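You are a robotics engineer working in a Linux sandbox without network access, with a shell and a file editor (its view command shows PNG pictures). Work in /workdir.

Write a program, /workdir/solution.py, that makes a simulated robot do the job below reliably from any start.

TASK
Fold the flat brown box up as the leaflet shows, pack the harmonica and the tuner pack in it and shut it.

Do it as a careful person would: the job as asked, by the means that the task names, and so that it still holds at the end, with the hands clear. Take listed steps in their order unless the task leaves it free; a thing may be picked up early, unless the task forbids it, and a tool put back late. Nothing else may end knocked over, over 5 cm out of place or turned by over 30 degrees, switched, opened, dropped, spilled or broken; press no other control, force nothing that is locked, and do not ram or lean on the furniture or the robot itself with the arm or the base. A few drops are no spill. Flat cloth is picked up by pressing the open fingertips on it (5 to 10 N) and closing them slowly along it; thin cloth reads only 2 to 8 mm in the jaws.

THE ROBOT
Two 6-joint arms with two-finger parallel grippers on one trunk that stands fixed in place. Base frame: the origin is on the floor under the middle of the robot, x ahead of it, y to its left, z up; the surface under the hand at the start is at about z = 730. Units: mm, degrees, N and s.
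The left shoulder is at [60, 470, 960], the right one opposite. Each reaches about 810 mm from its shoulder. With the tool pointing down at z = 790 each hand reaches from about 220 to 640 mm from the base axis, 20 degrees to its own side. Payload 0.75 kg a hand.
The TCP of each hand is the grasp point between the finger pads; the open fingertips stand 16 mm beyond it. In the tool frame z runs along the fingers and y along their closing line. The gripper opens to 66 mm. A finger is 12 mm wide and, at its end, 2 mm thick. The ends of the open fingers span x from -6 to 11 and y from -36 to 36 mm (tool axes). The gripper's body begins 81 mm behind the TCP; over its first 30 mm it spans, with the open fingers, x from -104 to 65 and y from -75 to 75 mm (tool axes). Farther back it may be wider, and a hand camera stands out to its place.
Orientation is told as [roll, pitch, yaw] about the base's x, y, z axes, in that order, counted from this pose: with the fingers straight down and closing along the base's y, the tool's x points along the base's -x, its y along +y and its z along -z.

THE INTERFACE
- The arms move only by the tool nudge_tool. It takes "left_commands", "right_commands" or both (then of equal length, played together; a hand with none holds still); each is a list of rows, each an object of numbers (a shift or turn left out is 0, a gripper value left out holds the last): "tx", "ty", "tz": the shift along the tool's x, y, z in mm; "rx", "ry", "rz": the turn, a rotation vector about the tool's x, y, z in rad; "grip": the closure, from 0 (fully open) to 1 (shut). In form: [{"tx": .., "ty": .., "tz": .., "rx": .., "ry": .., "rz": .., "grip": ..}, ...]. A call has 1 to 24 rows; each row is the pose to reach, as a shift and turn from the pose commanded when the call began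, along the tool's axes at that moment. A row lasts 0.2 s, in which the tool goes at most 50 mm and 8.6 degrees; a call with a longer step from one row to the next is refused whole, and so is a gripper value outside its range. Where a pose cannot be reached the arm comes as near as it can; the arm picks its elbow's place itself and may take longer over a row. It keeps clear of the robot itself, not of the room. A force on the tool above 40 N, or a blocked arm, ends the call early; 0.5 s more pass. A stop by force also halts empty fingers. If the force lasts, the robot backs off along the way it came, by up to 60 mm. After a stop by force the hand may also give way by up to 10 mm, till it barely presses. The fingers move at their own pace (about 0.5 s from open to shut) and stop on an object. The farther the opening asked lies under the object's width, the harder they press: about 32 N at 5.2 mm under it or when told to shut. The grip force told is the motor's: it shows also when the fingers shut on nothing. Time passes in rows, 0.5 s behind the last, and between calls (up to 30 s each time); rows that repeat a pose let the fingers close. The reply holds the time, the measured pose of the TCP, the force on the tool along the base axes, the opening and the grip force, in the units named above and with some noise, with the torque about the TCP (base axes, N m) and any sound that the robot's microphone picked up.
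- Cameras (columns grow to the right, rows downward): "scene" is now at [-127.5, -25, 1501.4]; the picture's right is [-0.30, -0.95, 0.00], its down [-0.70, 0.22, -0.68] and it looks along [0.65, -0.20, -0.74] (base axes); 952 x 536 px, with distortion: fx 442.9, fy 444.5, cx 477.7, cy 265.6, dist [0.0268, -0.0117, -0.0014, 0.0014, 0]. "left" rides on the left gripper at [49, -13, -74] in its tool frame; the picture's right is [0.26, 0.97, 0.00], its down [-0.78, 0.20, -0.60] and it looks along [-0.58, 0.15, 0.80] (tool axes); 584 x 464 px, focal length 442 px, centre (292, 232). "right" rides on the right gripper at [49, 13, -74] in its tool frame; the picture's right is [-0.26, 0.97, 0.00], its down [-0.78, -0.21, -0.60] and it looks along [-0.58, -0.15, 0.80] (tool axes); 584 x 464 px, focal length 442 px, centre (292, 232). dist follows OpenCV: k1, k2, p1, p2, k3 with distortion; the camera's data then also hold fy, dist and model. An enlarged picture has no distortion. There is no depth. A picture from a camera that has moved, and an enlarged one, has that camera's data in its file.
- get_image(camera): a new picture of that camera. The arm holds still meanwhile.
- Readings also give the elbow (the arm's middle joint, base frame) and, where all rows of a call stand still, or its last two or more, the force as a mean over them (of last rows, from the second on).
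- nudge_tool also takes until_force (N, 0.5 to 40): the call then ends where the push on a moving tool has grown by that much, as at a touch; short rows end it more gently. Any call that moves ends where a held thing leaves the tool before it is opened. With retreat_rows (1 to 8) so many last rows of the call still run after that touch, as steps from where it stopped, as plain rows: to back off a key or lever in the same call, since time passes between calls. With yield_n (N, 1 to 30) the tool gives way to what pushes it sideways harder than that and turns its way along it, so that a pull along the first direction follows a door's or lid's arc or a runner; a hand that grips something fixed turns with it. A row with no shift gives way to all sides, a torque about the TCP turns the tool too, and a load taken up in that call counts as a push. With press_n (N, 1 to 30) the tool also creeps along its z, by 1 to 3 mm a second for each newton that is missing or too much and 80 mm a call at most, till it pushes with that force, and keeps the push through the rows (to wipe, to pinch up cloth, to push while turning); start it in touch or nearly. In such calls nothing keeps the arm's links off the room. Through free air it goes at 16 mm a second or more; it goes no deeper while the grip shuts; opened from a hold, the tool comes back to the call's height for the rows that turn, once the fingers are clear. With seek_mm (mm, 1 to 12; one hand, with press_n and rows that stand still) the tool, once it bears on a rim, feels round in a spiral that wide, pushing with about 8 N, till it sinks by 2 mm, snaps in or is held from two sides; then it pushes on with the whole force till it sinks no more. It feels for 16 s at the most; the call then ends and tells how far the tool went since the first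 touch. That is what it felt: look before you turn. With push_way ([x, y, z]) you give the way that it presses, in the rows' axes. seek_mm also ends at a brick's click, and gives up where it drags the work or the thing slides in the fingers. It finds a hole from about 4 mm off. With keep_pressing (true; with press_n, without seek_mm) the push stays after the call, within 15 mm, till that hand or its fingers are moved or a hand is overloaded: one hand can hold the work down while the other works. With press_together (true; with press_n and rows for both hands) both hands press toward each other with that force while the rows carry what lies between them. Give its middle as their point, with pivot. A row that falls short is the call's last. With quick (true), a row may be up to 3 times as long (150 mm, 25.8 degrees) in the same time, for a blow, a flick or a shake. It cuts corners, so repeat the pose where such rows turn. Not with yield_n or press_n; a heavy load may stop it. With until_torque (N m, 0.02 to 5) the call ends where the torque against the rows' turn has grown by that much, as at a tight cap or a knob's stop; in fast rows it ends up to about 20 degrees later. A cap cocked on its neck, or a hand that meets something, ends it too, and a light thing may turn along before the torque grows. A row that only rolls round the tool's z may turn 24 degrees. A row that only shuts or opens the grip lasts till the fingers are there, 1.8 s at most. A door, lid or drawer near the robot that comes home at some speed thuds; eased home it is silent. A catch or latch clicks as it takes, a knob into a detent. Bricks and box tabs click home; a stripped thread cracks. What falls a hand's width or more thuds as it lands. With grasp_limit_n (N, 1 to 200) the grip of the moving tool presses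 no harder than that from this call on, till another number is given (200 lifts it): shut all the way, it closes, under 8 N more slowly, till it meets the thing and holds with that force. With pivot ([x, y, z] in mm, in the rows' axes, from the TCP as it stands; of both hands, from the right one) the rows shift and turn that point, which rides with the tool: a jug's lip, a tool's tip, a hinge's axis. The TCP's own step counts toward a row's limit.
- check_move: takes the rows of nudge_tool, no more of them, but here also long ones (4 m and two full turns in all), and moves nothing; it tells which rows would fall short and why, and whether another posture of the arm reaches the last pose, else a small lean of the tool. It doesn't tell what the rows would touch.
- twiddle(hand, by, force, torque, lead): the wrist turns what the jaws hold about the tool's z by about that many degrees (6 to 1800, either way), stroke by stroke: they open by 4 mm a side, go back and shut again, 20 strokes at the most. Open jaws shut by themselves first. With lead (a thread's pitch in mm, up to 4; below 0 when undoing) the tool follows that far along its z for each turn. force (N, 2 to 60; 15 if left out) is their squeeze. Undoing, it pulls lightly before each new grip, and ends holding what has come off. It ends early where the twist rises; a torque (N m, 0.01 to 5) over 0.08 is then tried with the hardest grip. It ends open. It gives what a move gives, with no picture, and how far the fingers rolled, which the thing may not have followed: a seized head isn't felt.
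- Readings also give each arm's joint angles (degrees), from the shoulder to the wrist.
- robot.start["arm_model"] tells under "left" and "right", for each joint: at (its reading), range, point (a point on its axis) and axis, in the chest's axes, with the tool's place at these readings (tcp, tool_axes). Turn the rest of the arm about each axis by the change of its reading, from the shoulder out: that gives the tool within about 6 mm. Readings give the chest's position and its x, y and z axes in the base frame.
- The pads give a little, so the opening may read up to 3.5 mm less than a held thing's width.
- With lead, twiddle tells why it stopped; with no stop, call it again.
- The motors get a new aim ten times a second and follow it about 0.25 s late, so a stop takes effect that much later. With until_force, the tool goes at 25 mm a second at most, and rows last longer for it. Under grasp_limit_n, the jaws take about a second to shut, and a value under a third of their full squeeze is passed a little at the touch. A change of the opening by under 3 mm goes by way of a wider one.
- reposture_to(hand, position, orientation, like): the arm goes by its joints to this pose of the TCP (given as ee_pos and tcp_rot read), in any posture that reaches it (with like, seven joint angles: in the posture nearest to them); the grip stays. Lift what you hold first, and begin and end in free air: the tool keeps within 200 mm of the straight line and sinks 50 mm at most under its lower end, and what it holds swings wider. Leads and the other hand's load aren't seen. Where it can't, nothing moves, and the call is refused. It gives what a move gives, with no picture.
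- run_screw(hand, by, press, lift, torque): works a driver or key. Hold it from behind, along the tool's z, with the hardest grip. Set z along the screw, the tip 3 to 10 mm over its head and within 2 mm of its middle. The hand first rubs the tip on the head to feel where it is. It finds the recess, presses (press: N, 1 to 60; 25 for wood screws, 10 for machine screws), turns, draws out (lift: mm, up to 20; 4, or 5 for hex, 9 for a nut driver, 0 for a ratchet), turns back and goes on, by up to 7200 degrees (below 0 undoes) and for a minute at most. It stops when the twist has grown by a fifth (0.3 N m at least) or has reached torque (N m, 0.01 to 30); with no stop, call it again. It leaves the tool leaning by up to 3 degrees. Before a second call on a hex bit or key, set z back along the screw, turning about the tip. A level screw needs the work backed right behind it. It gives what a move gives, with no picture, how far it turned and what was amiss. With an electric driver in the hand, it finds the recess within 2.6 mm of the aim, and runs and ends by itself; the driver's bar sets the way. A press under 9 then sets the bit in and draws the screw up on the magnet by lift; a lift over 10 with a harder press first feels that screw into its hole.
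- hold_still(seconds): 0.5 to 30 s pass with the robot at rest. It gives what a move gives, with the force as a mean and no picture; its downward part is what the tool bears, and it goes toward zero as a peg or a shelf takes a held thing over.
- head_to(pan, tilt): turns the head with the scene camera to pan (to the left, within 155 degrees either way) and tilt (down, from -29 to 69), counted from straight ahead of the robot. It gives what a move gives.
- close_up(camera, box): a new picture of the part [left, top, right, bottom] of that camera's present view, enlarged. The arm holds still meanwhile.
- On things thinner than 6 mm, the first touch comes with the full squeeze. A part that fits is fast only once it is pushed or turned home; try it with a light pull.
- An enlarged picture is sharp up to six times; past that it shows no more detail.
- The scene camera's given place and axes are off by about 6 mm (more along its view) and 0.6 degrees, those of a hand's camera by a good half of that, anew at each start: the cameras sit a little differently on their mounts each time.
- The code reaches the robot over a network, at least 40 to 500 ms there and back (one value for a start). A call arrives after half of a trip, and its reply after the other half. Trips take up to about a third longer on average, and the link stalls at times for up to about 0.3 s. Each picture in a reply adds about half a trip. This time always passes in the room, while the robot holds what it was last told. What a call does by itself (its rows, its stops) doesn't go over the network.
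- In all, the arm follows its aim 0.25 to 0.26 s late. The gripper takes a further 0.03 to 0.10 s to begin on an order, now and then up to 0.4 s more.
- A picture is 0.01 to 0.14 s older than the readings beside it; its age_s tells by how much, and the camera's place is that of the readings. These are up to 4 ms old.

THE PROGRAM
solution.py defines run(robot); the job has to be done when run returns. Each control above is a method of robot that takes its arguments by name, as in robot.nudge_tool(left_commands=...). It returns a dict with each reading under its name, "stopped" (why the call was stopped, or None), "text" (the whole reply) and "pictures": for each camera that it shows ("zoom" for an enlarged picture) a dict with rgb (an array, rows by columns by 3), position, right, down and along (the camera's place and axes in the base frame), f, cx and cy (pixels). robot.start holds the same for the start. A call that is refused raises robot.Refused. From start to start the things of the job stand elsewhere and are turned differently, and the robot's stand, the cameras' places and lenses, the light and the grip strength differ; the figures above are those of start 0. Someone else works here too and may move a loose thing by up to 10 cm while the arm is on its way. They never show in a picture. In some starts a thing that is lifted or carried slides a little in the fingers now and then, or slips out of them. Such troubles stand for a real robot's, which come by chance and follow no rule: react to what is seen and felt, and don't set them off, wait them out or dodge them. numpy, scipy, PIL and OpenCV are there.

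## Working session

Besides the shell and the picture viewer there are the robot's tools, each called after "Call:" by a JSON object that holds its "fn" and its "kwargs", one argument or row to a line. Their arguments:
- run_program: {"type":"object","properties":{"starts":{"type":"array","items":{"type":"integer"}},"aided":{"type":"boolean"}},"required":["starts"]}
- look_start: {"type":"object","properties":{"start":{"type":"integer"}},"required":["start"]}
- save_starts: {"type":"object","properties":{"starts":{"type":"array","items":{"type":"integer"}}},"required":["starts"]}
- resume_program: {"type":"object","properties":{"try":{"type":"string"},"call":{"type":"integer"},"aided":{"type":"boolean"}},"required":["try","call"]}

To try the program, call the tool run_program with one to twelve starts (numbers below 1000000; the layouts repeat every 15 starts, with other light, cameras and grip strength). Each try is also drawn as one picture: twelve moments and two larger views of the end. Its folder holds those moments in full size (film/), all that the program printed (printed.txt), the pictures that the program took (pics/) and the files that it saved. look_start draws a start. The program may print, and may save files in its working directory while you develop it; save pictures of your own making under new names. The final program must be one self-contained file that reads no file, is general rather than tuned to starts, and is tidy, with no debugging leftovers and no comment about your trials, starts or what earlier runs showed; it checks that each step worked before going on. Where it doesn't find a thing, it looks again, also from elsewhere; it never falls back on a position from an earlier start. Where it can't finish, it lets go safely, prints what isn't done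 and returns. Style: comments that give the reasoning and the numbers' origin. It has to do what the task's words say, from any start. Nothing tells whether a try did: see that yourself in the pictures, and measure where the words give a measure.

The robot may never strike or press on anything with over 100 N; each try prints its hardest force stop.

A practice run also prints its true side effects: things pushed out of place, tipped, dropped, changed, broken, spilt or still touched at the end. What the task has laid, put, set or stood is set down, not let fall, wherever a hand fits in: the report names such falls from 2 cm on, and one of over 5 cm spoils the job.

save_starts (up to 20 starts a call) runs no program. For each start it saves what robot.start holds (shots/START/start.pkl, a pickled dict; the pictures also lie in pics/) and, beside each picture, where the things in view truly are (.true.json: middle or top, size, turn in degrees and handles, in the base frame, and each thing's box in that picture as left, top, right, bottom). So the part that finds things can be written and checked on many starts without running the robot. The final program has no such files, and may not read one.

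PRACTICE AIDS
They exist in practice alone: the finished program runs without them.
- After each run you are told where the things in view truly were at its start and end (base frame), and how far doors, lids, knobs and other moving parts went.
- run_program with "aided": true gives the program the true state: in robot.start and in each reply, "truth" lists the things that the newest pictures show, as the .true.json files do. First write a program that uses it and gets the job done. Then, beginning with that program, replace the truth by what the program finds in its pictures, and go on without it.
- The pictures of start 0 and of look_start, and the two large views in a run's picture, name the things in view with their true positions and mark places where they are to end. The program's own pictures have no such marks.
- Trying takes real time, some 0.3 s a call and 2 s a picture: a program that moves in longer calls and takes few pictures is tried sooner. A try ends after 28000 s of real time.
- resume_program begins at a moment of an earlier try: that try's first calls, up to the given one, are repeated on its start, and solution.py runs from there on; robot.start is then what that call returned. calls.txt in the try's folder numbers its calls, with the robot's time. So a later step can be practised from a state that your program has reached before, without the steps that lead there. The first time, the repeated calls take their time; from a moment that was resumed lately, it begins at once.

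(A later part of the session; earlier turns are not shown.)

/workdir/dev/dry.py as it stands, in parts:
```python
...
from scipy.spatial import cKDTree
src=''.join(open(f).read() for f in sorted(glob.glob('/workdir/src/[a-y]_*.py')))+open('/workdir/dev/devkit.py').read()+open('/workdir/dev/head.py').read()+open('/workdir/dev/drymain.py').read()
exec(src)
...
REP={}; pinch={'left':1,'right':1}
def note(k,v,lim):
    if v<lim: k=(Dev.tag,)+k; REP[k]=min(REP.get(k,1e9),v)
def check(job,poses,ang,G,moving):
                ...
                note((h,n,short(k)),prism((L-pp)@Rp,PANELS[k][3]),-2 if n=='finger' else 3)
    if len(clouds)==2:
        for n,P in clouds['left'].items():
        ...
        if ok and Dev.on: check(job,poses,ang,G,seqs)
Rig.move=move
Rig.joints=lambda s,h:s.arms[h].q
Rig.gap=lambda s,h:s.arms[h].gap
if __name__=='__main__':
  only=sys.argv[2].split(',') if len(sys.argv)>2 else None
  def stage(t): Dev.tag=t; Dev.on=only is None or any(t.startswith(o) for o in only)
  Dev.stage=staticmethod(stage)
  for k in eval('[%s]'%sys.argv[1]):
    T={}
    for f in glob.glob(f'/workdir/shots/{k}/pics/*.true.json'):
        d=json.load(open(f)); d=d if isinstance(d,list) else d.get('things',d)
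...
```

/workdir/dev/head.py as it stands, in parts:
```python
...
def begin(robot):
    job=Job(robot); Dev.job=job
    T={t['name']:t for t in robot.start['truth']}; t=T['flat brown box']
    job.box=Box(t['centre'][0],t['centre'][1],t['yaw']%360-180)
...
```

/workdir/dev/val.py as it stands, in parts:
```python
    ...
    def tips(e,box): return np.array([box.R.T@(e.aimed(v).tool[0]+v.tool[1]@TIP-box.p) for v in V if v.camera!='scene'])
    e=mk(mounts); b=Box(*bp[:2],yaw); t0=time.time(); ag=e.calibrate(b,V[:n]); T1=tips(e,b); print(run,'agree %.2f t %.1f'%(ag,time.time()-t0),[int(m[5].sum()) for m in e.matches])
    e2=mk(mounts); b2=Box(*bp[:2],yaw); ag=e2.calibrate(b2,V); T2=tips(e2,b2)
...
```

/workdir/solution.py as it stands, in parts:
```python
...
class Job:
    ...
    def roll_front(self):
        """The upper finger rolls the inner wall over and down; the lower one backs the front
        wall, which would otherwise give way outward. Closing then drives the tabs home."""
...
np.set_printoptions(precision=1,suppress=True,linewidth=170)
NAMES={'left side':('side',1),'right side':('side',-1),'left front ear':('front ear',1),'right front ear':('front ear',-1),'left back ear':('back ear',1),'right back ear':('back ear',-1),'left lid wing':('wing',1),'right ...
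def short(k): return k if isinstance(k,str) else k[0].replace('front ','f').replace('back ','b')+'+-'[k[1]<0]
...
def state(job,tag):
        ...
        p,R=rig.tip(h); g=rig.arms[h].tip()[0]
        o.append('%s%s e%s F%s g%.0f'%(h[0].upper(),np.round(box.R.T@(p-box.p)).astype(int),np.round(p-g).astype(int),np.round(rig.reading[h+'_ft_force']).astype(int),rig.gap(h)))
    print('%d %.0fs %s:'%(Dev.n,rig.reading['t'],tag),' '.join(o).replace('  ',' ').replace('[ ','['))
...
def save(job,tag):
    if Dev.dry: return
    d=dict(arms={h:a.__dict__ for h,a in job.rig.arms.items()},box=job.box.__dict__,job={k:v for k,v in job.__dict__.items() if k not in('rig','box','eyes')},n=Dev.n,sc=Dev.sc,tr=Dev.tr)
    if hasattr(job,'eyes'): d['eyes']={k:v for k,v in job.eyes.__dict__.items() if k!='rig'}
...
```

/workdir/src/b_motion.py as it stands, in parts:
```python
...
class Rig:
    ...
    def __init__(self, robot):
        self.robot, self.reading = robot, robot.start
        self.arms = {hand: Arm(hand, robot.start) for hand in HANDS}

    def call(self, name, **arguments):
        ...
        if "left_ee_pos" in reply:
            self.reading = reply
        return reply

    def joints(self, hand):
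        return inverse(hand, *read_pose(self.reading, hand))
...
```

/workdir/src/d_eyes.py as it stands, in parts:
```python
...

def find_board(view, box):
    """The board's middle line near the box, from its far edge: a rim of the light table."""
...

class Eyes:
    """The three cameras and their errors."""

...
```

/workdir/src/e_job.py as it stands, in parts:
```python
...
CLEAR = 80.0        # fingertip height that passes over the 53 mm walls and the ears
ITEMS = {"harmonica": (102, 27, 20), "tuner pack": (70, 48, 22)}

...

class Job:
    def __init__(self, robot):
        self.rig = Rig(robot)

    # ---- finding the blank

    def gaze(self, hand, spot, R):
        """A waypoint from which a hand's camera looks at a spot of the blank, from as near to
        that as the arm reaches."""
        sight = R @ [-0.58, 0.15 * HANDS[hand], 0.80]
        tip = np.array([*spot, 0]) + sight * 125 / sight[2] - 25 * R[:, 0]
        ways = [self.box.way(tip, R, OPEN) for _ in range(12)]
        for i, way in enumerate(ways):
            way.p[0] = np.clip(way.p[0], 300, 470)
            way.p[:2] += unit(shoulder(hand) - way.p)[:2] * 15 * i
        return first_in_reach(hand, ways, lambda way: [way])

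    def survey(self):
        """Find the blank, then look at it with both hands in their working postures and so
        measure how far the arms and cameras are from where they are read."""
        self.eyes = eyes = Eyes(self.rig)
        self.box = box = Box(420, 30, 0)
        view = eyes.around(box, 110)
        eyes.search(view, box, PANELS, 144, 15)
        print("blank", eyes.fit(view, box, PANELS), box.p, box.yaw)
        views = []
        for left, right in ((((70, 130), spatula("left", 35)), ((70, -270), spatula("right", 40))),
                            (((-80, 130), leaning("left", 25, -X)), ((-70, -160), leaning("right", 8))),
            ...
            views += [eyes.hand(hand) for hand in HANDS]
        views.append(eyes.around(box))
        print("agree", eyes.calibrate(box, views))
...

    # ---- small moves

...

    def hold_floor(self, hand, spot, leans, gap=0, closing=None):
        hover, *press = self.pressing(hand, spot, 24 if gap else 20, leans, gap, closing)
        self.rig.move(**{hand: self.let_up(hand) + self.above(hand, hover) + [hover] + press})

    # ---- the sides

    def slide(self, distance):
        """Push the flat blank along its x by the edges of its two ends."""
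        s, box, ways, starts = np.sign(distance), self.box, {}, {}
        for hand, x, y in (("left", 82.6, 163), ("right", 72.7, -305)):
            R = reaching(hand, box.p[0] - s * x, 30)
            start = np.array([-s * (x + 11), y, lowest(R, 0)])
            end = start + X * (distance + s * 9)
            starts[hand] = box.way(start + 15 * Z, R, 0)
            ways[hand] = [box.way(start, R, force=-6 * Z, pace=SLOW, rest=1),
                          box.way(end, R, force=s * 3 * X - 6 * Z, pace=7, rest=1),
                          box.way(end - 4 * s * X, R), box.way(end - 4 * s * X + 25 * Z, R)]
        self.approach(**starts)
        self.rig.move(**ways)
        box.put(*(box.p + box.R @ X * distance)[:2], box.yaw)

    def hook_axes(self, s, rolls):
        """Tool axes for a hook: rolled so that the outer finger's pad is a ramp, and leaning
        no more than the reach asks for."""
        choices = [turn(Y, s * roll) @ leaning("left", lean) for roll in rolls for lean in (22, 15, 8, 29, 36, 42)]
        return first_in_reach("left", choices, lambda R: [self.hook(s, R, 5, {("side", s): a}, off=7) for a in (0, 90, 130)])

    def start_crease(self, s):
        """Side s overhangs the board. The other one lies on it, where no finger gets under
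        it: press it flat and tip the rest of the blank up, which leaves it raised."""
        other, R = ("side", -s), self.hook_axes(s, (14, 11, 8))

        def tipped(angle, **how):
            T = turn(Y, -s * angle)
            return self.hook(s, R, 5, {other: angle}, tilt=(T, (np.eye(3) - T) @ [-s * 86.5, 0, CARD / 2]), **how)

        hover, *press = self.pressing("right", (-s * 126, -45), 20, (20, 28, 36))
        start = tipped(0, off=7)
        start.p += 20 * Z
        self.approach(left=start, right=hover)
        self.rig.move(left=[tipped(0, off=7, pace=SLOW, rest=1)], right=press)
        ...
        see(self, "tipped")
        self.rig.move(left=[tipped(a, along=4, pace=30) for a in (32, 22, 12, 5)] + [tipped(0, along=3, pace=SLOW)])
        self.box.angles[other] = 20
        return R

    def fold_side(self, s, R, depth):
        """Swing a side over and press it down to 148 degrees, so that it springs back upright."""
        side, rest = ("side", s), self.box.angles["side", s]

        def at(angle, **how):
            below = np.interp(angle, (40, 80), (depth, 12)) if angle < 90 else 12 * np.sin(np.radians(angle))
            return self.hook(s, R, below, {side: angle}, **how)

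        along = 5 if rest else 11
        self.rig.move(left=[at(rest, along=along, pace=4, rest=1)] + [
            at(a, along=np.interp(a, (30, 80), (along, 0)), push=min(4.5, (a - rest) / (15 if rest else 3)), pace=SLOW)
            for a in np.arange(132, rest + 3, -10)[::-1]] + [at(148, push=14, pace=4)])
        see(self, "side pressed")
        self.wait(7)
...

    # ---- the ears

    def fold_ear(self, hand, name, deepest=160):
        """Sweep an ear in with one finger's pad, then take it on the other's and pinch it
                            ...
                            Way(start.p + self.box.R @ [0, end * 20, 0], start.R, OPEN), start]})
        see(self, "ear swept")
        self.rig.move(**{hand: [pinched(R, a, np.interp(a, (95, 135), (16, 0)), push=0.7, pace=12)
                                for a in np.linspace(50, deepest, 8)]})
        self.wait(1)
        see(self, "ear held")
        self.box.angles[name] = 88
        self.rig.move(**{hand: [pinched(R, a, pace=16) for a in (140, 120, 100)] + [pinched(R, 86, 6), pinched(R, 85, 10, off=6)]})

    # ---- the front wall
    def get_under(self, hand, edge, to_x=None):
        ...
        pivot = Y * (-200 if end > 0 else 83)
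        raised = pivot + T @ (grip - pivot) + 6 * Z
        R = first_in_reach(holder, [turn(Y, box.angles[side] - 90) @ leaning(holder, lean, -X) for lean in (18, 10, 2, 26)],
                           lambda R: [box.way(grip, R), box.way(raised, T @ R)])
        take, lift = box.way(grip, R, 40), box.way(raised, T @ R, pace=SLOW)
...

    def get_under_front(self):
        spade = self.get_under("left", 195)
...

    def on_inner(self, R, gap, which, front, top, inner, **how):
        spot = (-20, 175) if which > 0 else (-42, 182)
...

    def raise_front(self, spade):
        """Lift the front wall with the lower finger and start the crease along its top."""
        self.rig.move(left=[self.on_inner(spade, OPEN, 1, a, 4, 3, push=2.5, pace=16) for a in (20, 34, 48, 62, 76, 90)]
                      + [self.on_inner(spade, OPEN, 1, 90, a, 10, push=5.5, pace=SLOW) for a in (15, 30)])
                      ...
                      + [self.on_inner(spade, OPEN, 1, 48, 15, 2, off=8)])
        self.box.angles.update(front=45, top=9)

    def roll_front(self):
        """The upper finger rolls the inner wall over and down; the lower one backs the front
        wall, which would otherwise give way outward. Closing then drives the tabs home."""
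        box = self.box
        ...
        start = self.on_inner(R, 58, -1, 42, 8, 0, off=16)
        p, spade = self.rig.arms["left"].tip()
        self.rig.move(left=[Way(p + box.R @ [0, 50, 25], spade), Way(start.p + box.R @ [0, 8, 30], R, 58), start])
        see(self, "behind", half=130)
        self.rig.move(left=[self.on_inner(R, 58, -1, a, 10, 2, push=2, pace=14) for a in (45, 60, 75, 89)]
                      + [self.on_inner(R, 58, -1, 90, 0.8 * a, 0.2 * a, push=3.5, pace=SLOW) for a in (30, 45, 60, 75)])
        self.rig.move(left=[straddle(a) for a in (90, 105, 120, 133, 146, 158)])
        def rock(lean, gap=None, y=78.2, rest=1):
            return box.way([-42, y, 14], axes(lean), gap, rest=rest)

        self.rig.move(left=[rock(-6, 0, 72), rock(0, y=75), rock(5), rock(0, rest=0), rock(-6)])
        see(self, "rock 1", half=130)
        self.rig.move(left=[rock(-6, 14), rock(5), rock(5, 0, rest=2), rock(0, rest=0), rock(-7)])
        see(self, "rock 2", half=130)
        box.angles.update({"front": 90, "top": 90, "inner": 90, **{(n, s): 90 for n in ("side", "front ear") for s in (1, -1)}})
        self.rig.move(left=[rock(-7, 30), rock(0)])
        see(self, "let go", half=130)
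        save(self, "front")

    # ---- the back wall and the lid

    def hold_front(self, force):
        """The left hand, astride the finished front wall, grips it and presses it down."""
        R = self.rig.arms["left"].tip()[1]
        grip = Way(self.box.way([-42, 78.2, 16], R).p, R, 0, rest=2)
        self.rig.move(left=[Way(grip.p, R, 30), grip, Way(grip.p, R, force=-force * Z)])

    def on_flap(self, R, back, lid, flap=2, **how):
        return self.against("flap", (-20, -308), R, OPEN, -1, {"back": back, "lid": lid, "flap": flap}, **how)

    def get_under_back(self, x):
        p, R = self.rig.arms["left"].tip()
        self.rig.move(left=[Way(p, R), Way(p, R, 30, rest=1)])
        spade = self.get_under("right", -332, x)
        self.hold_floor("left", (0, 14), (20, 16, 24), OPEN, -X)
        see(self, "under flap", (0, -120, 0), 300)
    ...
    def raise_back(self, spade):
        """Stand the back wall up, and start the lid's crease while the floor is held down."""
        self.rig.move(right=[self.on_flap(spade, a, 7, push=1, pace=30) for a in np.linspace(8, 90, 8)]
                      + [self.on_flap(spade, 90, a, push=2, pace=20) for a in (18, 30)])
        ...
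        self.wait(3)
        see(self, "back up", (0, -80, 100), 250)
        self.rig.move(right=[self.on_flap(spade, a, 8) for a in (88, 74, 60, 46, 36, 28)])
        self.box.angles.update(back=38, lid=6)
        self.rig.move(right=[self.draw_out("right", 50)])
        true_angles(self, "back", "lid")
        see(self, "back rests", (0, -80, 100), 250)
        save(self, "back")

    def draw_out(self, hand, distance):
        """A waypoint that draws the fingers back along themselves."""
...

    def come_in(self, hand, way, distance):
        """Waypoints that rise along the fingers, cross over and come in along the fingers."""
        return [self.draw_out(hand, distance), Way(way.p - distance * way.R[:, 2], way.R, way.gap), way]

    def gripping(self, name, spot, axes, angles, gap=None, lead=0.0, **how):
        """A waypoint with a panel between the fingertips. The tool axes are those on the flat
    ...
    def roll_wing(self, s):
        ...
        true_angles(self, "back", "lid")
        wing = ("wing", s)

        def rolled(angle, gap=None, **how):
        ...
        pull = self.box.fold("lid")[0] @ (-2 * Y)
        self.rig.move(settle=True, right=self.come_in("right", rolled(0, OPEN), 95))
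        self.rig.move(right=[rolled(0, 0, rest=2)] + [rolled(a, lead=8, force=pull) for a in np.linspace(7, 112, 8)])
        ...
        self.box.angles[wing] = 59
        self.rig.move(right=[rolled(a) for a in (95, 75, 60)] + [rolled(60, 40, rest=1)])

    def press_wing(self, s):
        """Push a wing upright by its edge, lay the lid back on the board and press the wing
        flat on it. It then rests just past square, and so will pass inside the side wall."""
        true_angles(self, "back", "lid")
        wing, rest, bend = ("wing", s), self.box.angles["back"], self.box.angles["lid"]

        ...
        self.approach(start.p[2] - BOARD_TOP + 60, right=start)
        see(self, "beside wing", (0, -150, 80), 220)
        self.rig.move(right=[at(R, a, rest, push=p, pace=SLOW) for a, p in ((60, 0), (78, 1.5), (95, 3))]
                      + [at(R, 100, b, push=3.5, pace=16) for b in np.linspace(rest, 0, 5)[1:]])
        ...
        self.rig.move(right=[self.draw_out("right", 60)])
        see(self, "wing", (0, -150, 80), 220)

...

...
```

```bash
cd /workdir && python3 - <<'E'
s=open('src/d_eyes.py').read()
s=s.replace('''class Eyes:
''','''def find_item(view, name, board):
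    """An item's x, y and the yaw of its length, or None. The patch of its colour has to have
    the outline of the orange pack, or of the bright cover on the harmonica."""
    rgb = cv2.GaussianBlur(view.rgb, (0, 0), 1)
    level = rgb.sum(2)
    # The darkest part of the picture is grey, which gives the light's colour and strength.
    red, green, blue = np.moveaxis(rgb / np.median(rgb[level < np.percentile(level, 35)], 0), 2, 0)
    if name == "harmonica":
        mask, corners = (blue > 1.6) & (red < 1.25 * blue), grid([-42, 42], [-11, 11], [17, 20])
    else:
        mask, corners = (red > 1.3) & (green < 0.7 * red) & (blue < 0.45 * red), grid([-35, 35], [-24, 24], [0, 22])
    mask = cv2.morphologyEx(mask.astype(np.uint8), cv2.MORPH_OPEN, np.ones((3, 3)))
    directions, fits = np.array([turn(Z, a)[:2, 0] for a in range(0, 360, 12)]).T, []
    for patch in cv2.findContours(mask, cv2.RETR_EXTERNAL, cv2.CHAIN_APPROX_SIMPLE)[0]:
        ray = view.pose[1] @ np.r_[(patch[:, 0].mean(0) - view.centre) / view.focus, 1]
        guess = view.pose[0] + ray * (BOARD_TOP + corners[:, 2].mean() - view.pose[0][2]) / ray[2]
        scale, extent = view.scale(guess), (patch[:, 0] @ directions).max(0)
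        if cv2.contourArea(patch) < 500 * scale ** 2 or abs((guess - board.p) @ board.R[:, 0]) > BOARD_WIDTH / 2 + 50:
            continue

        def misses(x):
            points = [x[0], x[1], BOARD_TOP] + corners @ turn(Z, x[2]).T
            return ((view.pixels(points) @ directions).max(0) - extent) / scale

        for yaw in (0, 60, 120):
            x = solve(misses, np.r_[guess[:2], yaw], np.r_[guess[:2], yaw], np.array([50, 50, 500]), 4)
            fits.append((np.abs(misses(x)).mean(), *x))
    note(view, fits)
    return np.array(min(fits)[1:]) if fits and min(fits)[0] < 2.5 else None


class Eyes:
''')
open('src/d_eyes.py','w').write(s)

s=open('src/e_job.py').read()
def sub(a,b,cnt=1):
    global s
    assert a in s,a
    s=s.replace(a,b) if cnt==0 else s.replace(a,b,cnt)
def between(a,b,new):
    global s
    i=s.index(a); j=s.index(b,i) if b else len(s); s=s[:i]+new+s[j:]

sub('''        self.rig = Rig(robot)

    # ---- finding the blank
''','''        self.rig = Rig(robot)
        self.eyes = Eyes(self.rig)
        self.box = Box(420, 30, 0)      # the middle of the space before the robot
        self.board = None
        self.over = 1                   # which side is to overhang the board
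        self.locked = set()             # creases that the tabs hold square

    # ---- looking

    def look(self, *scans):
        """Find the box anew and measure creases: each scan is (name, lowest, highest angle)."""
        box = self.box
        corners = [box.corners({scan[0]: scan[end] for scan in scans}) for end in (1, 2)]
        view = self.eyes.scene(np.concatenate(corners + [box.corners()]), 30)
        locate(view, box, scans, self.locked)

    def rests(self, name, least, most, *others):
        """Whether a crease now rests at the least angle or more."""
        self.look(*others, (name, -30 if "ear" in name[0] else 0, most))
        return self.box.angles[name] >= least
''')
between('''        self.eyes = eyes = Eyes''','''        views = []''','''        eyes, box = self.eyes, self.box
        wide = eyes.scene(box.corners(), 130)
        search(wide, box, 144, 15)
        count = fit(wide, box)
        say("blank", count, box.p, box.yaw)
''')
sub("        views = []\n","        views = [wide]\n")
between('''        views.append(eyes.around(box))''','''    # ---- small moves''','''        views.append(eyes.scene(box.corners(), 40))
        agreed = eyes.calibrate(box, views)
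        self.board = find_board(wide, box)
        calibrated(self, agreed, views)
        return agreed > 0.7 and self.board is not None

''')
between('''    def hold_floor(''','''    def hook_axes''','''    def hold_floor(self, hand, spot, leans, gap=0, closing=None):
        """Press the floor down at a spot, unless the hand does so already."""
        hover, *press = self.pressing(hand, spot, 24 if gap else 20, leans, gap, closing)
        arm = self.rig.arms[hand]
        if arm.force[2] > -15 or np.linalg.norm(arm.tip()[0] - press[-1].p) > 6:
            self.rig.move(**{hand: self.let_up(hand) + self.above(hand, hover) + [hover] + press})

    # ---- the sides

    def slide(self):
        """No finger gets under card that lies flat. Push the blank by the edges of its two
        ends till one side overhangs the board, by 9 mm or as far as keeps it in reach."""
        box, board = self.box, self.board
        self.over = 1 if board.p[0] < 414 else -1
        goal = 35 if self.over > 0 else min(-35, 430 - board.p[0])
        ends = {"left": (82.6, 163), "right": (72.7, -305)}

        def short(hand):
            return goal - (box.p + box.R @ Y * ends[hand][1] - board.p) @ board.R[:, 0]

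        def pushes(hand):
            s, (x, y) = np.sign(short(hand)), ends[hand]
            R = reaching(hand, box.p[0] - s * x, 30)
            start = np.array([-s * (x + 11), y, lowest(R, 0)])
            end = start + X * (short(hand) + s * 9)
            return [box.way(start + 15 * Z, R, 0), box.way(start, R, force=-6 * Z, pace=SLOW, rest=1),
                    box.way(end, R, force=s * 3 * X - 6 * Z, pace=7, rest=1),
                    box.way(end - 4 * s * X, R), box.way(end - 4 * s * X + 25 * Z, R)]

        self.approach(**{hand: pushes(hand)[0] for hand in HANDS})
        before = box.p
        self.look()
        if np.linalg.norm(box.p - before) > 4:
            return False
        self.rig.move(**{hand: pushes(hand) for hand in HANDS})
        box.put(*(box.p + board.R[:, 0] * (0.65 * short("left") + 0.35 * short("right")))[:2], board.yaw)
        self.look()
        return all(abs(short(hand)) < 5 for hand in HANDS)

''')
sub('''    def start_crease(self, s):
        """Side s overhangs the board. The other one lies on it, where no finger gets under
        it: press it flat and tip the rest of the blank up, which leaves it raised."""
        other, R =''','''    def start_crease(self):
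        """The other side lies on the board: press it flat and tip the rest of the blank up by
        the overhanging one, which leaves it raised."""
        s = self.over
        other, R =''')
between('''        self.rig.move(left=[tipped(a, along=4, pace=30)''','''        def at(angle, **how):
            below''','''        self.rig.move(left=[tipped(a, along=4, pace=30) for a in (32, 22, 12, 5)]
                      + [tipped(0, along=3, pace=SLOW), tipped(0, off=7)])
        self.box.angles[other] = 20
        self.hold_floor("right", (0, -25), (42, 36, 30))
        return self.rests(other, 11, 40)

    def fold_side(self, which):
        """Swing a side over and press it down to 148 degrees, so that it springs back upright."""
        s = which * self.over
        side, rest = ("side", s), self.box.angles["side", s]
        R, depth = (self.hook_axes(s, (8, 4, 0)), 11) if rest else (self.hook_axes(s, (14, 11, 8)), 5)
        self.hold_floor("right", (0, -25), (42, 36, 30))
        self.approach(left=self.hook(s, R, depth, {}, off=8))
        see(self, "beside side")

''')
between('''        see(self, "side pressed")''','''    # ---- the ears''','''        self.wait(8)
        see(self, "side held")
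        self.box.angles.update({side: 89, ("front ear", s): -23, ("back ear", s): -23})
        self.rig.move(left=[at(a) for a in (135, 118, 100, 86)] + [at(86, off=7)] + self.lift("left", at(86, off=7), 30))
        return self.rests(side, 76, 110)

''')
sub(" + [at(86, off=7)] + self.lift(\"left\", at(86, off=7), 30))"," + [at(86, off=7), raised(at(86, off=7), 45)])")
sub('''class Job:
''','''def raised(way, height):
    return Way(way.p + height * Z, way.R, way.gap)


class Job:
''')
sub('''        start = tipped(0, off=7)
        start.p += 20 * Z
        self.approach(left=start, right=hover)''','''        self.approach(left=raised(tipped(0, off=7), 20), right=hover)''')

sub('''    def fold_ear(self, hand, name, deepest=160):''','''    def fold_front_ear(self, which):
        self.hold_floor("right", (0, -25), (42, 36, 30))
        return self.fold_ear("left", ("front ear", which * self.over))

    def fold_back_ear(self, s):
        self.hold_front()
        self.rig.move(right=self.let_up("right"))
        return self.fold_ear("right", ("back ear", s))

    def fold_ear(self, hand, name, deepest=160):''')
sub('''        see(self, "ear swept")
''','')
sub('''        self.wait(1)
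        see(self, "ear held")
        self.box.angles[name] = 88
        self.rig.move(**{hand: [pinched(R, a, pace=16) for a in (140, 120, 100)] + [pinched(R, 86, 6), pinched(R, 85, 10, off=6)]})
''','''        self.wait(1.2)
        see(self, "ear held")
        self.box.angles[name], free = 88, pinched(R, 85, 10, off=6)
        self.rig.move(**{hand: [pinched(R, a, pace=16) for a in (140, 120, 100)] + [pinched(R, 86, 6), free, raised(free, 55)]})
        return self.rests(name, 68, 110)
''')
sub("raised = pivot + T @ (grip - pivot) + 6 * Z","up = pivot + T @ (grip - pivot) + 6 * Z")
sub("box.way(raised, T @ R","box.way(up, T @ R",0)
between('''    def get_under_front(self):''','''    def on_inner(''','')
sub('''    def raise_front(self, spade):
        """Lift the front wall with the lower finger and start the crease along its top."""
''','''    def raise_front(self):
        """Lift the front wall with the lower finger and start the crease along its top."""
        spade = self.get_under("left", 195)
        self.hold_floor("right", (40, -15), (42, 36, 30))
        self.box.angles["front"] = 6
        self.look(("front", 0, 14))
''')
sub('''        self.box.angles.update(front=45, top=9)
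''','''        self.box.angles.update(front=45, top=9)
        p = self.rig.arms["left"].tip()[0]
        self.rig.move(left=[Way(p + self.box.R @ [0, 50, 25], spade)])
        return self.rests("front", 28, 70)
''')
sub('''        p, spade = self.rig.arms["left"].tip()
        self.rig.move(left=[Way(p + box.R @ [0, 50, 25], spade), Way(start.p + box.R @ [0, 8, 30], R, 58), start])
        see(self, "behind", half=130)
''','''        self.rig.move(left=[Way(start.p + box.R @ [0, 8, 30], R, 58), start])
        see(self, "behind", half=130)
''')
between('''        def rock(lean''','''    def on_flap(''','''
        def rock(lean, gap=None, y=78.2, rest=1):
            return box.way([-42, y, 14], axes(lean), gap, rest=rest)

        self.rig.sounds = ""
        self.rig.move(left=[rock(-6, 0, 72), rock(0, y=75), rock(5), rock(0, rest=0), rock(-6)])
        for _ in range(4):
            self.rig.move(left=[rock(-6, 14), rock(5), rock(5, 0, rest=2), rock(0, rest=0), rock(-7)])
            see(self, "rocked", half=130)
            if "click" in self.rig.sounds:
                break
        square = ["front", "top", "inner", *((name, s) for name in ("side", "front ear") for s in (1, -1))]
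        box.angles.update(dict.fromkeys(square, 90))
        self.locked = set(square)
        self.rig.move(left=[rock(-7, 30), rock(0)])
        self.look()
        return "click" in self.rig.sounds

    # ---- the back wall and the lid

    def hold_front(self):
        """The left hand, astride the finished front wall, grips it and presses it down."""
        R = self.rig.arms["left"].tip()[1]
        grip = Way(self.box.way([-42, 78.2, 16], R).p, R, 0, rest=2)
        if not self.rig.arms["left"].force.any():
            self.rig.move(left=[Way(grip.p, R, 30), grip, Way(grip.p, R, force=-20 * Z)])

''')
between('''    def get_under_back(''','''        self.rig.move(right=[self.on_flap(spade, a, 7''','''    def hold_tub(self):
        self.hold_floor("left", (0, 14), (20, 16, 24), OPEN, -X)

    def raise_back(self):
        """Stand the back wall up, and start the lid's crease while the floor is held down.
        The box is first carried to where both hands reach all round it."""
        p, R = self.rig.arms["left"].tip()
        self.rig.move(left=[Way(p, R), Way(p, R, 30, rest=1)])
        spade = self.get_under("right", -332, max(385, self.board.p[0] - BOARD_WIDTH / 2 + 88))
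        self.hold_tub()
        self.box.angles["back"] = 3
        self.look(("back", 0, 8))
''')
sub('''        see(self, "back up", (0, -80, 100), 250)
''','')
between('''        true_angles(self, "back", "lid")
        see(self, "back rests"''','''    def draw_out(''','''        return self.rests("back", 18, 60)

''')
sub('''        true_angles(self, "back", "lid")
        wing = ("wing", s)
''','''        wing = ("wing", s)
''')
sub('''        self.rig.move(right=[rolled(a) for a in (95, 75, 60)] + [rolled(60, 40, rest=1)])
''','''        self.rig.move(right=[rolled(a) for a in (95, 75, 60)] + [rolled(60, 40, rest=1)])
        self.rig.move(right=[self.draw_out("right", 95)])
        return self.rests(wing, 35, 90, LID_BACK)
''')
sub('''self.rig.move(settle=True, right=self.come_in("right", rolled(0, OPEN), 95))''','''self.come_in("right", rolled(0, OPEN), 95)''')
between('''    def come_in(''','''    def gripping(''','''    def come_in(self, hand, way, distance):
        """Bring a hand to a waypoint in free air along its fingers, from that far behind it."""
        self.rig.move(settle=True, **{hand: [Way(way.p - distance * way.R[:, 2], way.R, way.gap), way]})

''')
sub('''        self.rig.move(right=[self.draw_out("right", 50)])''','''        self.rig.move(right=[self.draw_out("right", 145)])''')
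sub('''        true_angles(self, "back", "lid")
        wing, rest''','''        wing, rest''')
sub('''        see(self, "beside wing", (0, -150, 80), 220)
''','')
sub('''        see(self, "wing", (0, -150, 80), 220)
''','''        return self.rests(wing, 90, 120, LID_BACK)
''')
sub('''        true_angles(self, "back", "lid")
        rest = self''','''        rest = self''')
between('''        start = rolled(0, OPEN)
''','''        see(self, "at flap"''','''        self.come_in("right", rolled(0, OPEN), 45)
''')
sub('''        self.rig.move(right=[self.draw_out("right", 40)])
''','''        self.rig.move(right=[self.draw_out("right", 40)])
        return self.rests("flap", 32, 80, LID_BACK)
''')
sub('''ITEMS = {''','''LID_BACK = "back", 0, 60     # the scan for an open lid, which leans with the back wall
ITEMS = {''')

between('''    def pack(''','''        def ways(choice):''','''    def seek(self, hand, name):
        """Where an item lies: on the board or in the box."""
        box = self.box
        end = box.p + box.R @ [0, 270 if hand == "left" else -440, 0]
        place = find_item(self.eyes.scene(np.array([end]), 170), name, self.board)
        return checked_item(self, name, place)

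    def pack(self, hand, name, spot):
        """Take an item across its width and set it down lengthwise in the box. The hand
        leans along the item, and alike at both places, so that the item lands flat."""
        box, (length, width, height) = self.box, ITEMS[name]
        self.rig.move(left=self.let_up("left", 85) + [self.pusher(150, 100, 30)])
        *p, yaw = self.seek(hand, name)

''')
sub('''        self.rig.move(**{hand: self.let_up(hand)})
        self.approach(**{hand: Way(take.p + 35 * Z, take.R, OPEN)})
        see(self, "over " + name, take.p - box.p)
''','''        self.approach(**{hand: Way(take.p + 45 * Z, take.R, OPEN)})
        checked_item(self, name, find_item(self.eyes.hand(hand), name, self.board))
''')
sub('''        see(self, "packed " + name)
''','''        checked_item(self, name, find_item(self.eyes.hand(hand), name, self.board))
        self.look(LID_BACK)
        return True
''')
sub('''        save(self, "over")
''','''        return True
''')
sub('''        save(self, "half")
''','')
sub('''        see(self, "let go", (0, 0, 60), 200)
''','''        box.angles.update({"back": 90, "lid": 90, "flap": 90})
        self.look(("lid", 0, 100))
        return True

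    # ---- the whole job

    def steps(self):
        return [("find the blank", self.survey),
                ("slide it to the board's edge", self.slide),
                ("start a side's crease", self.start_crease),
                ("fold one side up", self.fold_side, 1),
                ("fold the other side up", self.fold_side, -1),
                ("fold one front ear in", self.fold_front_ear, -1),
                ("fold the other front ear in", self.fold_front_ear, 1),
                ("raise the front wall", self.raise_front),
                ("roll the front wall over and lock it", self.roll_front),
                ("fold the far back ear in", self.fold_back_ear, 1),
                ("fold the near back ear in", self.fold_back_ear, -1),
                ("raise the back wall", self.raise_back),
                ("bend the far wing", self.roll_wing, 1),
                ("bend the near wing", self.roll_wing, -1),
                ("bend the flap", self.fold_flap),
                ("fold the far wing in", self.press_wing, 1),
                ("fold the near wing in", self.press_wing, -1),
                ("pack the harmonica", self.pack, "left", "harmonica", (34, 0)),
                ("pack the tuner pack", self.pack, "right", "tuner pack", (-24, 0)),
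                ("stand the lid up", self.stand_lid),
                ("shut the lid", self.shut_lid)]
''')
open('src/e_job.py','w').write(s)

s=open('src/d_eyes.py').read()
sub('''def find_board(''','''def locate(view, box, scans, locked):
    """Find the box near where it was, and measure the scanned creases."""
    unsure = {panel for name, *_ in scans for panel in family(name)}
    free = [name for name in PANELS if box.angles[name] and name not in locked]
    fit(view, box, [name for name in PANELS if name not in unsure], [name for name in free if name not in unsure])
    for name, low, high in scans:
        scan(view, box, name, low, high)
    return fit(view, box, free=[name for name in PANELS if box.angles[name] and name not in locked])


def find_board(''')
open('src/d_eyes.py','w').write(s)

s=open('src/b_motion.py').read()
sub('''        self.robot, self.reading = robot, robot.start
''','''        self.robot, self.reading, self.sounds = robot, robot.start, ""
''')
sub('''            self.reading = reply
''','''            self.reading = reply
        self.sounds += " ".join(line for line in reply["text"].split("\\n") if "heard" in line)
''')
open('src/b_motion.py','w').write(s)
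E
grep -h "#" runs/031_start0/printed.txt | head
```

```text
(no output)
```

```bash
cd /workdir && grep -h "#" runs/02[6-9]_start0/printed.txt runs/03*/printed.txt | head -12; grep -rn "heard" runs/029_start0/* 2>/dev/null | grep -v solution | head -3
```

```text
   # 63 heard: click, click
```

```bash
cd /workdir && cat > src/f_run.py <<'E'


def run(robot):
    job = Job(robot)
    steps = job.steps()
    steps = resumed(job, steps)
    while steps:
        what, step, *arguments = steps[0]
        stage(what, job)
        for attempt in range(3):
            try:
                if step(*arguments):
                    break
                say("FAILED", what)
            except Trouble as trouble:
                say("TROUBLE", what, trouble)
                see(job, "trouble", (0, -60, 60), 260)
                return
        else:
            return
        steps.pop(0)
E
cat > dev/devkit.py <<'E'
import pickle,copy,time
np.set_printoptions(precision=1,suppress=True,linewidth=170)
NAMES={'left side':('side',1),'right side':('side',-1),'left front ear':('front ear',1),'right front ear':('front ear',-1),'left back ear':('back ear',1),'right back ear':('back ear',-1),'left lid wing':('wing',1),'right lid wing':('wing',-1),'front wall':'front','wall top':'top','inner wall':'inner','back wall':'back','lid':'lid','lid flap':'flap','':'floor'}
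def short(k): return k if isinstance(k,str) else k[0].replace('front ','f').replace('back ','b')+'+-'[k[1]<0]
class Dev: shown={}; n=0; tr={}; dry=False; gauge=None; log=[]; step=0; view=None; notes=None; fallback=True; sees=True; resume=None; stop=99
_call=Rig.call
def call(self,name,**k):
    r=_call(self,name,**k); Dev.n+=1
    for t in r.get('truth',[]):
        n=t['name'].replace('flat brown box','').strip(); Dev.tr[NAMES.get(n,n)]=(Dev.n,t)
    if r.get('stopped'): print('STOP',Dev.n,r['stopped'][:150])
    for l in r.get('text','').split('\n'):
        if 'heard' in l.lower() or 'short' in l: print('   #',Dev.n,l[:200])
    return r
Rig.call=call
_view=Eyes.view
def view(self,camera,picture):
    v=Dev.view=_view(self,camera,picture); v.n=Dev.n; v.raw={k:x for k,x in picture.items() if k!='rgb'}; return v
Eyes.view=view
def say(*a): print(*a)
def note(o,x): Dev.notes=x
def record(kind,**k):
    v=Dev.view
    Dev.log.append(dict(kind=kind,step=Dev.step,n=v.n,camera=v.camera,raw=v.raw,arms=v.arms,pose=v.pose,gauge=Dev.gauge,truth={n:t for n,(c,t) in Dev.tr.items() if c==v.n},**k))
    pickle.dump(Dev.log,open('log.pkl','wb'))
def true_pose():
    k,t=Dev.tr['floor']; c=np.array(t['centre'][:2],float); yaw=t['yaw']%360-180; num=den=0
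    for n,(kk,u) in Dev.tr.items():
        if kk==k and n in('lid','flap','inner','front','back'):
            d=np.array(u['centre'][:2])-c
            if abs(d[1])>60: num+=-d[0]*d[1]; den+=d[1]**2
    if den>2e4: yaw=np.clip(np.degrees(num/den),yaw-.5,yaw+.5)
    return np.r_[c,yaw]
def calibrated(job,agreed,views):
    if Dev.dry: return
    if 'floor' in Dev.tr: Dev.gauge=np.r_[job.box.p[:2],job.box.yaw]-true_pose()
    print('agree %.2f'%agreed,[int(m[5].sum()) for m in Dev.notes if not m[1]],'gauge',Dev.gauge,'board',job.board and (job.box.R.T@(job.board.p-job.box.p),round(job.board.yaw-job.box.yaw,1)))
    pickle.dump([(v.camera,v.n,v.raw,v.arms) for v in views],open('survey.pkl','wb'))
def state(job):
    rig,box=job.rig,job.box; o=[]
    for h in HANDS:
        p,R=rig.tip(h); g=rig.arms[h].tip()[0]
        o.append('%s%s e%s F%s g%.0f'%(h[0].upper(),np.round(box.R.T@(p-box.p)).astype(int),np.round(p-g).astype(int),np.round(rig.reading[h+'_ft_force']).astype(int),rig.gap(h)))
    return ' '.join(o).replace('  ',' ').replace('[ ','[')
def changes(job):
    o=[]
    for n,(k,t) in Dev.tr.items():
        if 'now' in t and k==Dev.n and abs(t['now']-Dev.shown.get(n,0))>=2:
            Dev.shown[n]=t['now']; o.append('%s %.0f'%(short(n),t['now']))
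    return ', '.join(o)
def off(job):
    if Dev.gauge is None or Dev.tr['floor'][0]!=Dev.n: return None
    return np.r_[job.box.p[:2],job.box.yaw]-true_pose()-Dev.gauge
def see(job,tag,at=(0,0,20),half=200):
    if Dev.dry or not (Dev.sees or tag=='trouble'): return
    job.eyes.scene(np.array([job.box.p+at]),half*.75)
    print('  %d %s:'%(Dev.n,tag),state(job),'|',off(job),Dev.tr['floor'][1]['tilt'] if Dev.tr else '',changes(job))
_look=Job.look
def look(job,*scans):
    if Dev.dry: return
    box=job.box; before=(box.p.copy(),box.yaw,dict(box.angles)); t0=time.time(); r=_look(job,*scans)
    record('look',before=before,scans=scans,locked=set(job.locked),after=(box.p.copy(),box.yaw,dict(box.angles)))
    e=off(job); bad={}
    for n,(k,t) in Dev.tr.items():
        if k==Dev.n and 'now' in t and n not in job.locked and abs(t['now']-box.angles[n])>(3 if n in('back','lid') else 7): bad[n]=t['now']
    print(' %d look moved %s err %s'%(Dev.n,np.r_[box.R.T@(box.p-before[0])][:2],e),' '.join('%s=%.0f'%(short(s[0]),box.angles[s[0]]) for s in scans),'|',changes(job),
          ('| WRONG '+' '.join('%s %.0f/%.0f'%(short(n),box.angles[n],a) for n,a in bad.items())) if bad else '')
    if Dev.fallback:
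        if e is not None and (np.abs(e[:2]).max()>2.5 or abs(e[2])>1.3): print('   POSE FROM TRUTH'); box.put(*(true_pose()+Dev.gauge))
        box.angles.update({n:a for n,a in bad.items() if box.angles[n] or abs(a)>10 or n in [s[0] for s in scans]})
    return r
Job.look=look
def checked_item(job,name,place):
    if Dev.dry: t=Dev.T[name]; Dev.items.pop(name[:5],0); return np.r_[t['centre'][:2],t['yaw']]
    record('item',name=name,board=(job.board.p,job.board.yaw))
    if name not in Dev.tr: print(' %d item'%Dev.n,name,place); return place
    k,t=Dev.tr[name]; true=np.r_[t['centre'][:2],t['yaw']]+Dev.gauge
    e=None if place is None else np.r_[place[:2]-true[:2],(place[2]-true[2]+90)%180-90]
    print(' %d item'%Dev.n,name,Dev.view.camera,'err',e,'res',sorted(round(f[0],1) for f in Dev.notes)[:4],'in box',job.box.R.T@(np.r_[true[:2],t['centre'][2]]-job.box.p),t['yaw'],t['tilt'],'' if k==Dev.n else 'old')
    return true if Dev.fallback and (e is None or np.abs(e).max()>6) else place
def stage(what,job):
    Dev.step=[s[0] for s in job.steps()].index(what)
    if Dev.dry: return Dev.stage('%d'%Dev.step)
    d=dict(arms={h:a.__dict__ for h,a in job.rig.arms.items()},box=job.box.__dict__,job={k:getattr(v,'__dict__',v) for k,v in job.__dict__.items() if k not in('rig','box','eyes')},
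           errors=job.eyes.errors,dev={k:getattr(Dev,k) for k in('n','tr','gauge','shown')})
    pickle.dump(d,open('state_%d.pkl'%Dev.step,'wb')); print('== %d %s: call %d t %.0f'%(Dev.step,what,Dev.n,job.rig.reading['t']))
def resumed(job,steps):
    if Dev.resume is None: return steps[Dev.dry:Dev.stop]
    run,k=Dev.resume; d=pickle.load(open('/workdir/runs/%s/state_%d.pkl'%(run,k),'rb')); job.box.__dict__.update(d['box']); job.__dict__.update(d['job'])
    job.board=Box(0,0,0); job.board.__dict__.update(d['job']['board']); job.eyes.errors=d['errors']
    for h,a in d['arms'].items(): job.rig.arms[h].__dict__.update(a)
    d['dev']['n']+=Dev.n
    for kk,v in d['dev'].items(): setattr(Dev,kk,v)
    return steps[k:Dev.stop]
E
echo "" > dev/main.py
echo 'cd /workdir; cat src/[a-y]_*.py dev/devkit.py dev/main.py > solution.py' > dev/build.sh
python3 - <<'E'
s=open('/workdir/dev/dry.py').read()
s=s.replace("+open('/workdir/dev/head.py').read()+open('/workdir/dev/drymain.py').read()","")
s=s.replace("def note(k,v,lim):","def warn(k,v,lim):").replace(" note(("," warn((").replace(";note((",";warn((")
s=s.replace("Rig.move=move","""Rig.move=move
def init(s,rig): s.rig=rig
Eyes.__init__=init; Eyes.scene=Eyes.hand=lambda *a:None
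find_item=lambda *a:None
_init=Job.__init__
def jinit(s,robot):
    _init(s,robot); Dev.job=s; t=Dev.T['flat brown box']; s.box=Box(t['centre'][0],t['centre'][1],t['yaw']%360-180); s.board=Box(*s.box.p[:2],s.box.yaw)
Job.__init__=jinit
_send=Job.roll_front
Job.roll_front=lambda s:_send(s) or True""")
s=s.replace("only is None or any(t.startswith(o) for o in only)","only is None or t in only")
s=s.replace("    if len(clouds)==2:","""    C=job.box.p+(np.concatenate([np.c_[P,np.zeros(len(P))]@box.fold(k,ang)[0].T+box.fold(k,ang)[1] for k in('flap','inner',('wing',1),('wing',-1)) for o in [np.array(PANELS[k][3],float)] for P in [np.concatenate([np.linspace(a,b,12) for a,b in zip(o,np.roll(o,-1,0))])]])@G[0].T+G[1])@box.R.T
    for nm,(pp,RR,sz) in Dev.items.items(): warn(('card',nm),prism((C-pp)@RR,mirrored([(sz[0]/2,-sz[1]/2),(sz[0]/2,sz[1]/2)]),-sz[2]/2,sz[2]/2),8)
    if len(clouds)==2:""")
open('/workdir/dev/dry.py','w').write(s)
E
cat >> dev/env.py <<'E'
def note(*a): pass
E
grep -c "note((" dev/dry.py; time python3 dev/dry.py 0
```

```text
0Traceback (most recent call last):
  File "/workdir/dev/dry.py", line 124, in <module>
    try: run(rb)
         ~~~^^^^
  File "<string>", line 1371, in run
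TypeError: stage() takes 1 positional argument but 2 were given

real	0m0.773s
user	0m0.672s
sys	0m0.143s
```

```bash
cd /workdir && sed -i 's/def stage(t): Dev.tag/def stg(t): Dev.tag/; s/staticmethod(stage)/staticmethod(stg)/; s/ stage(.start.)/ stg("start")/' dev/dry.py && (python3 dev/dry.py 0,1,2,3,4,5,6 > /tmp/a.txt 2>&1 & time python3 dev/dry.py 7,8,9,10,11,12,13,14 > /tmp/b.txt 2>&1; wait); cat /tmp/a.txt /tmp/b.txt | cut -c1-330 | head -60
```

```text
layout 0 time 308
   3: hands/d405/d405 10
   5: L/finger/fear+ -13
   6: L/finger/fear- -13
   7: L/finger/inner -5
   8: L/finger/inner -12
   9: R/finger/bear+ -13
   10: R/finger/bear- -13
   11: L/finger/side- -5
   15: R/finger/flap -5, R/cam/flap -1
   17: L/q5 -2, L/jump -354
   18: hands/d405/d405 13
   19: R/finger/lid -4, R/finger/flap -4
layout 1 time 312
   3: hands/d405/d405 10
   5: L/finger/fear+ -13
   6: L/finger/fear- -13
   7: L/finger/inner -5
   8: L/finger/inner -12
   9: R/finger/bear+ -13
   10: R/finger/bear- -13
   11: L/finger/side- -4
   15: R/finger/flap -5, R/cam/flap -1
   17: L/q5 -3, L/jump -354
   18: hands/d405/d405 13
   19: R/finger/lid -4, R/finger/flap -4
layout 2 time 306
   4: hands/d405/d405 1
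   5: L/finger/fear- -13
   6: L/finger/fear+ -13
   7: L/finger/inner -5
   8: L/finger/inner -12
   9: R/finger/bear+ -13
   10: R/finger/bear- -13
   11: L/finger/side- -5
   15: R/finger/flap -5, R/cam/flap -1
   17: L/q5 -5, L/jump -354
   19: R/finger/lid -4, R/finger/flap -4
layout 3 time 308
   3: hands/d405/d405 10
   5: L/finger/fear+ -13
   6: L/finger/fear- -13
   7: L/finger/inner -5
   8: L/finger/inner -12
   9: R/finger/bear+ -13
   10: R/finger/bear- -13
   15: R/finger/flap -5, R/cam/flap -1
   17: L/q5 -3, L/jump -354
   18: L/jump -26, hands/d405/d405 13
real	3m3.945s
user	5m26.022s
sys	0m0.222s
```

```bash
cd /workdir && cat > dev/drysum.py <<'E'
import sys,re,collections
D=collections.OrderedDict(); k=None
for l in sys.stdin:
    if l.startswith('layout'): k=l.split()[1]
    elif l.startswith('  ') and ':' in l and l.split(':')[0].strip().isdigit():
        st=int(l.split(':')[0])
        for it in l.split(':',1)[1].split(','):
            n,v=it.strip().rsplit(' ',1); D.setdefault((st,n),[]).append((k,int(v)))
    else: print('after',k,l.strip())
for (st,n),v in sorted(D.items()):
    if re.match('./finger/(fear|bear|inner|lid|flap|side)',n) and len(v)>1: continue
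    print(st,n,' '.join('%s:%d'%x for x in v) if len(v)<9 else 'x%d %d..%d'%(len(v),min(x[1] for x in v),max(x[1] for x in v)))
E
cat /tmp/a.txt /tmp/b.txt | python3 dev/drysum.py
```

```text
after 5 TROUBLE fold the other side up a place is out of the left hand's reach
after 10 TROUBLE pack the harmonica a place is out of the left hand's reach
2 L/rail/leaflet 5:5
2 L/rail/plate 4:2 10:0
2 R/rail/back 9:-13 14:-13
2 R/rail/floor 9:-4 14:-4
2 R/rail/plate 5:0 8:0 11:7
3 L/rail/leaflet 5:4 8:6
3 L/rail/plate 4:1 10:0
3 hands/d405/d405 x9 1..10
4 L/rail/plate 5:0 8:0
4 hands/d405/d405 2:1 5:1 7:1 8:1 11:1 12:1
5 L/rail/plate 5:7
11 R/finger/tuner 4:4
15 R/cam/flap x14 -1..-1
17 L/jump x13 -355..-354
17 L/q5 x13 -5..-2
17 L/rail/plate 8:0
18 L/jump 3:-26
18 hands/d405/d405 0:13 1:13 3:13 5:13 8:5 12:13
```

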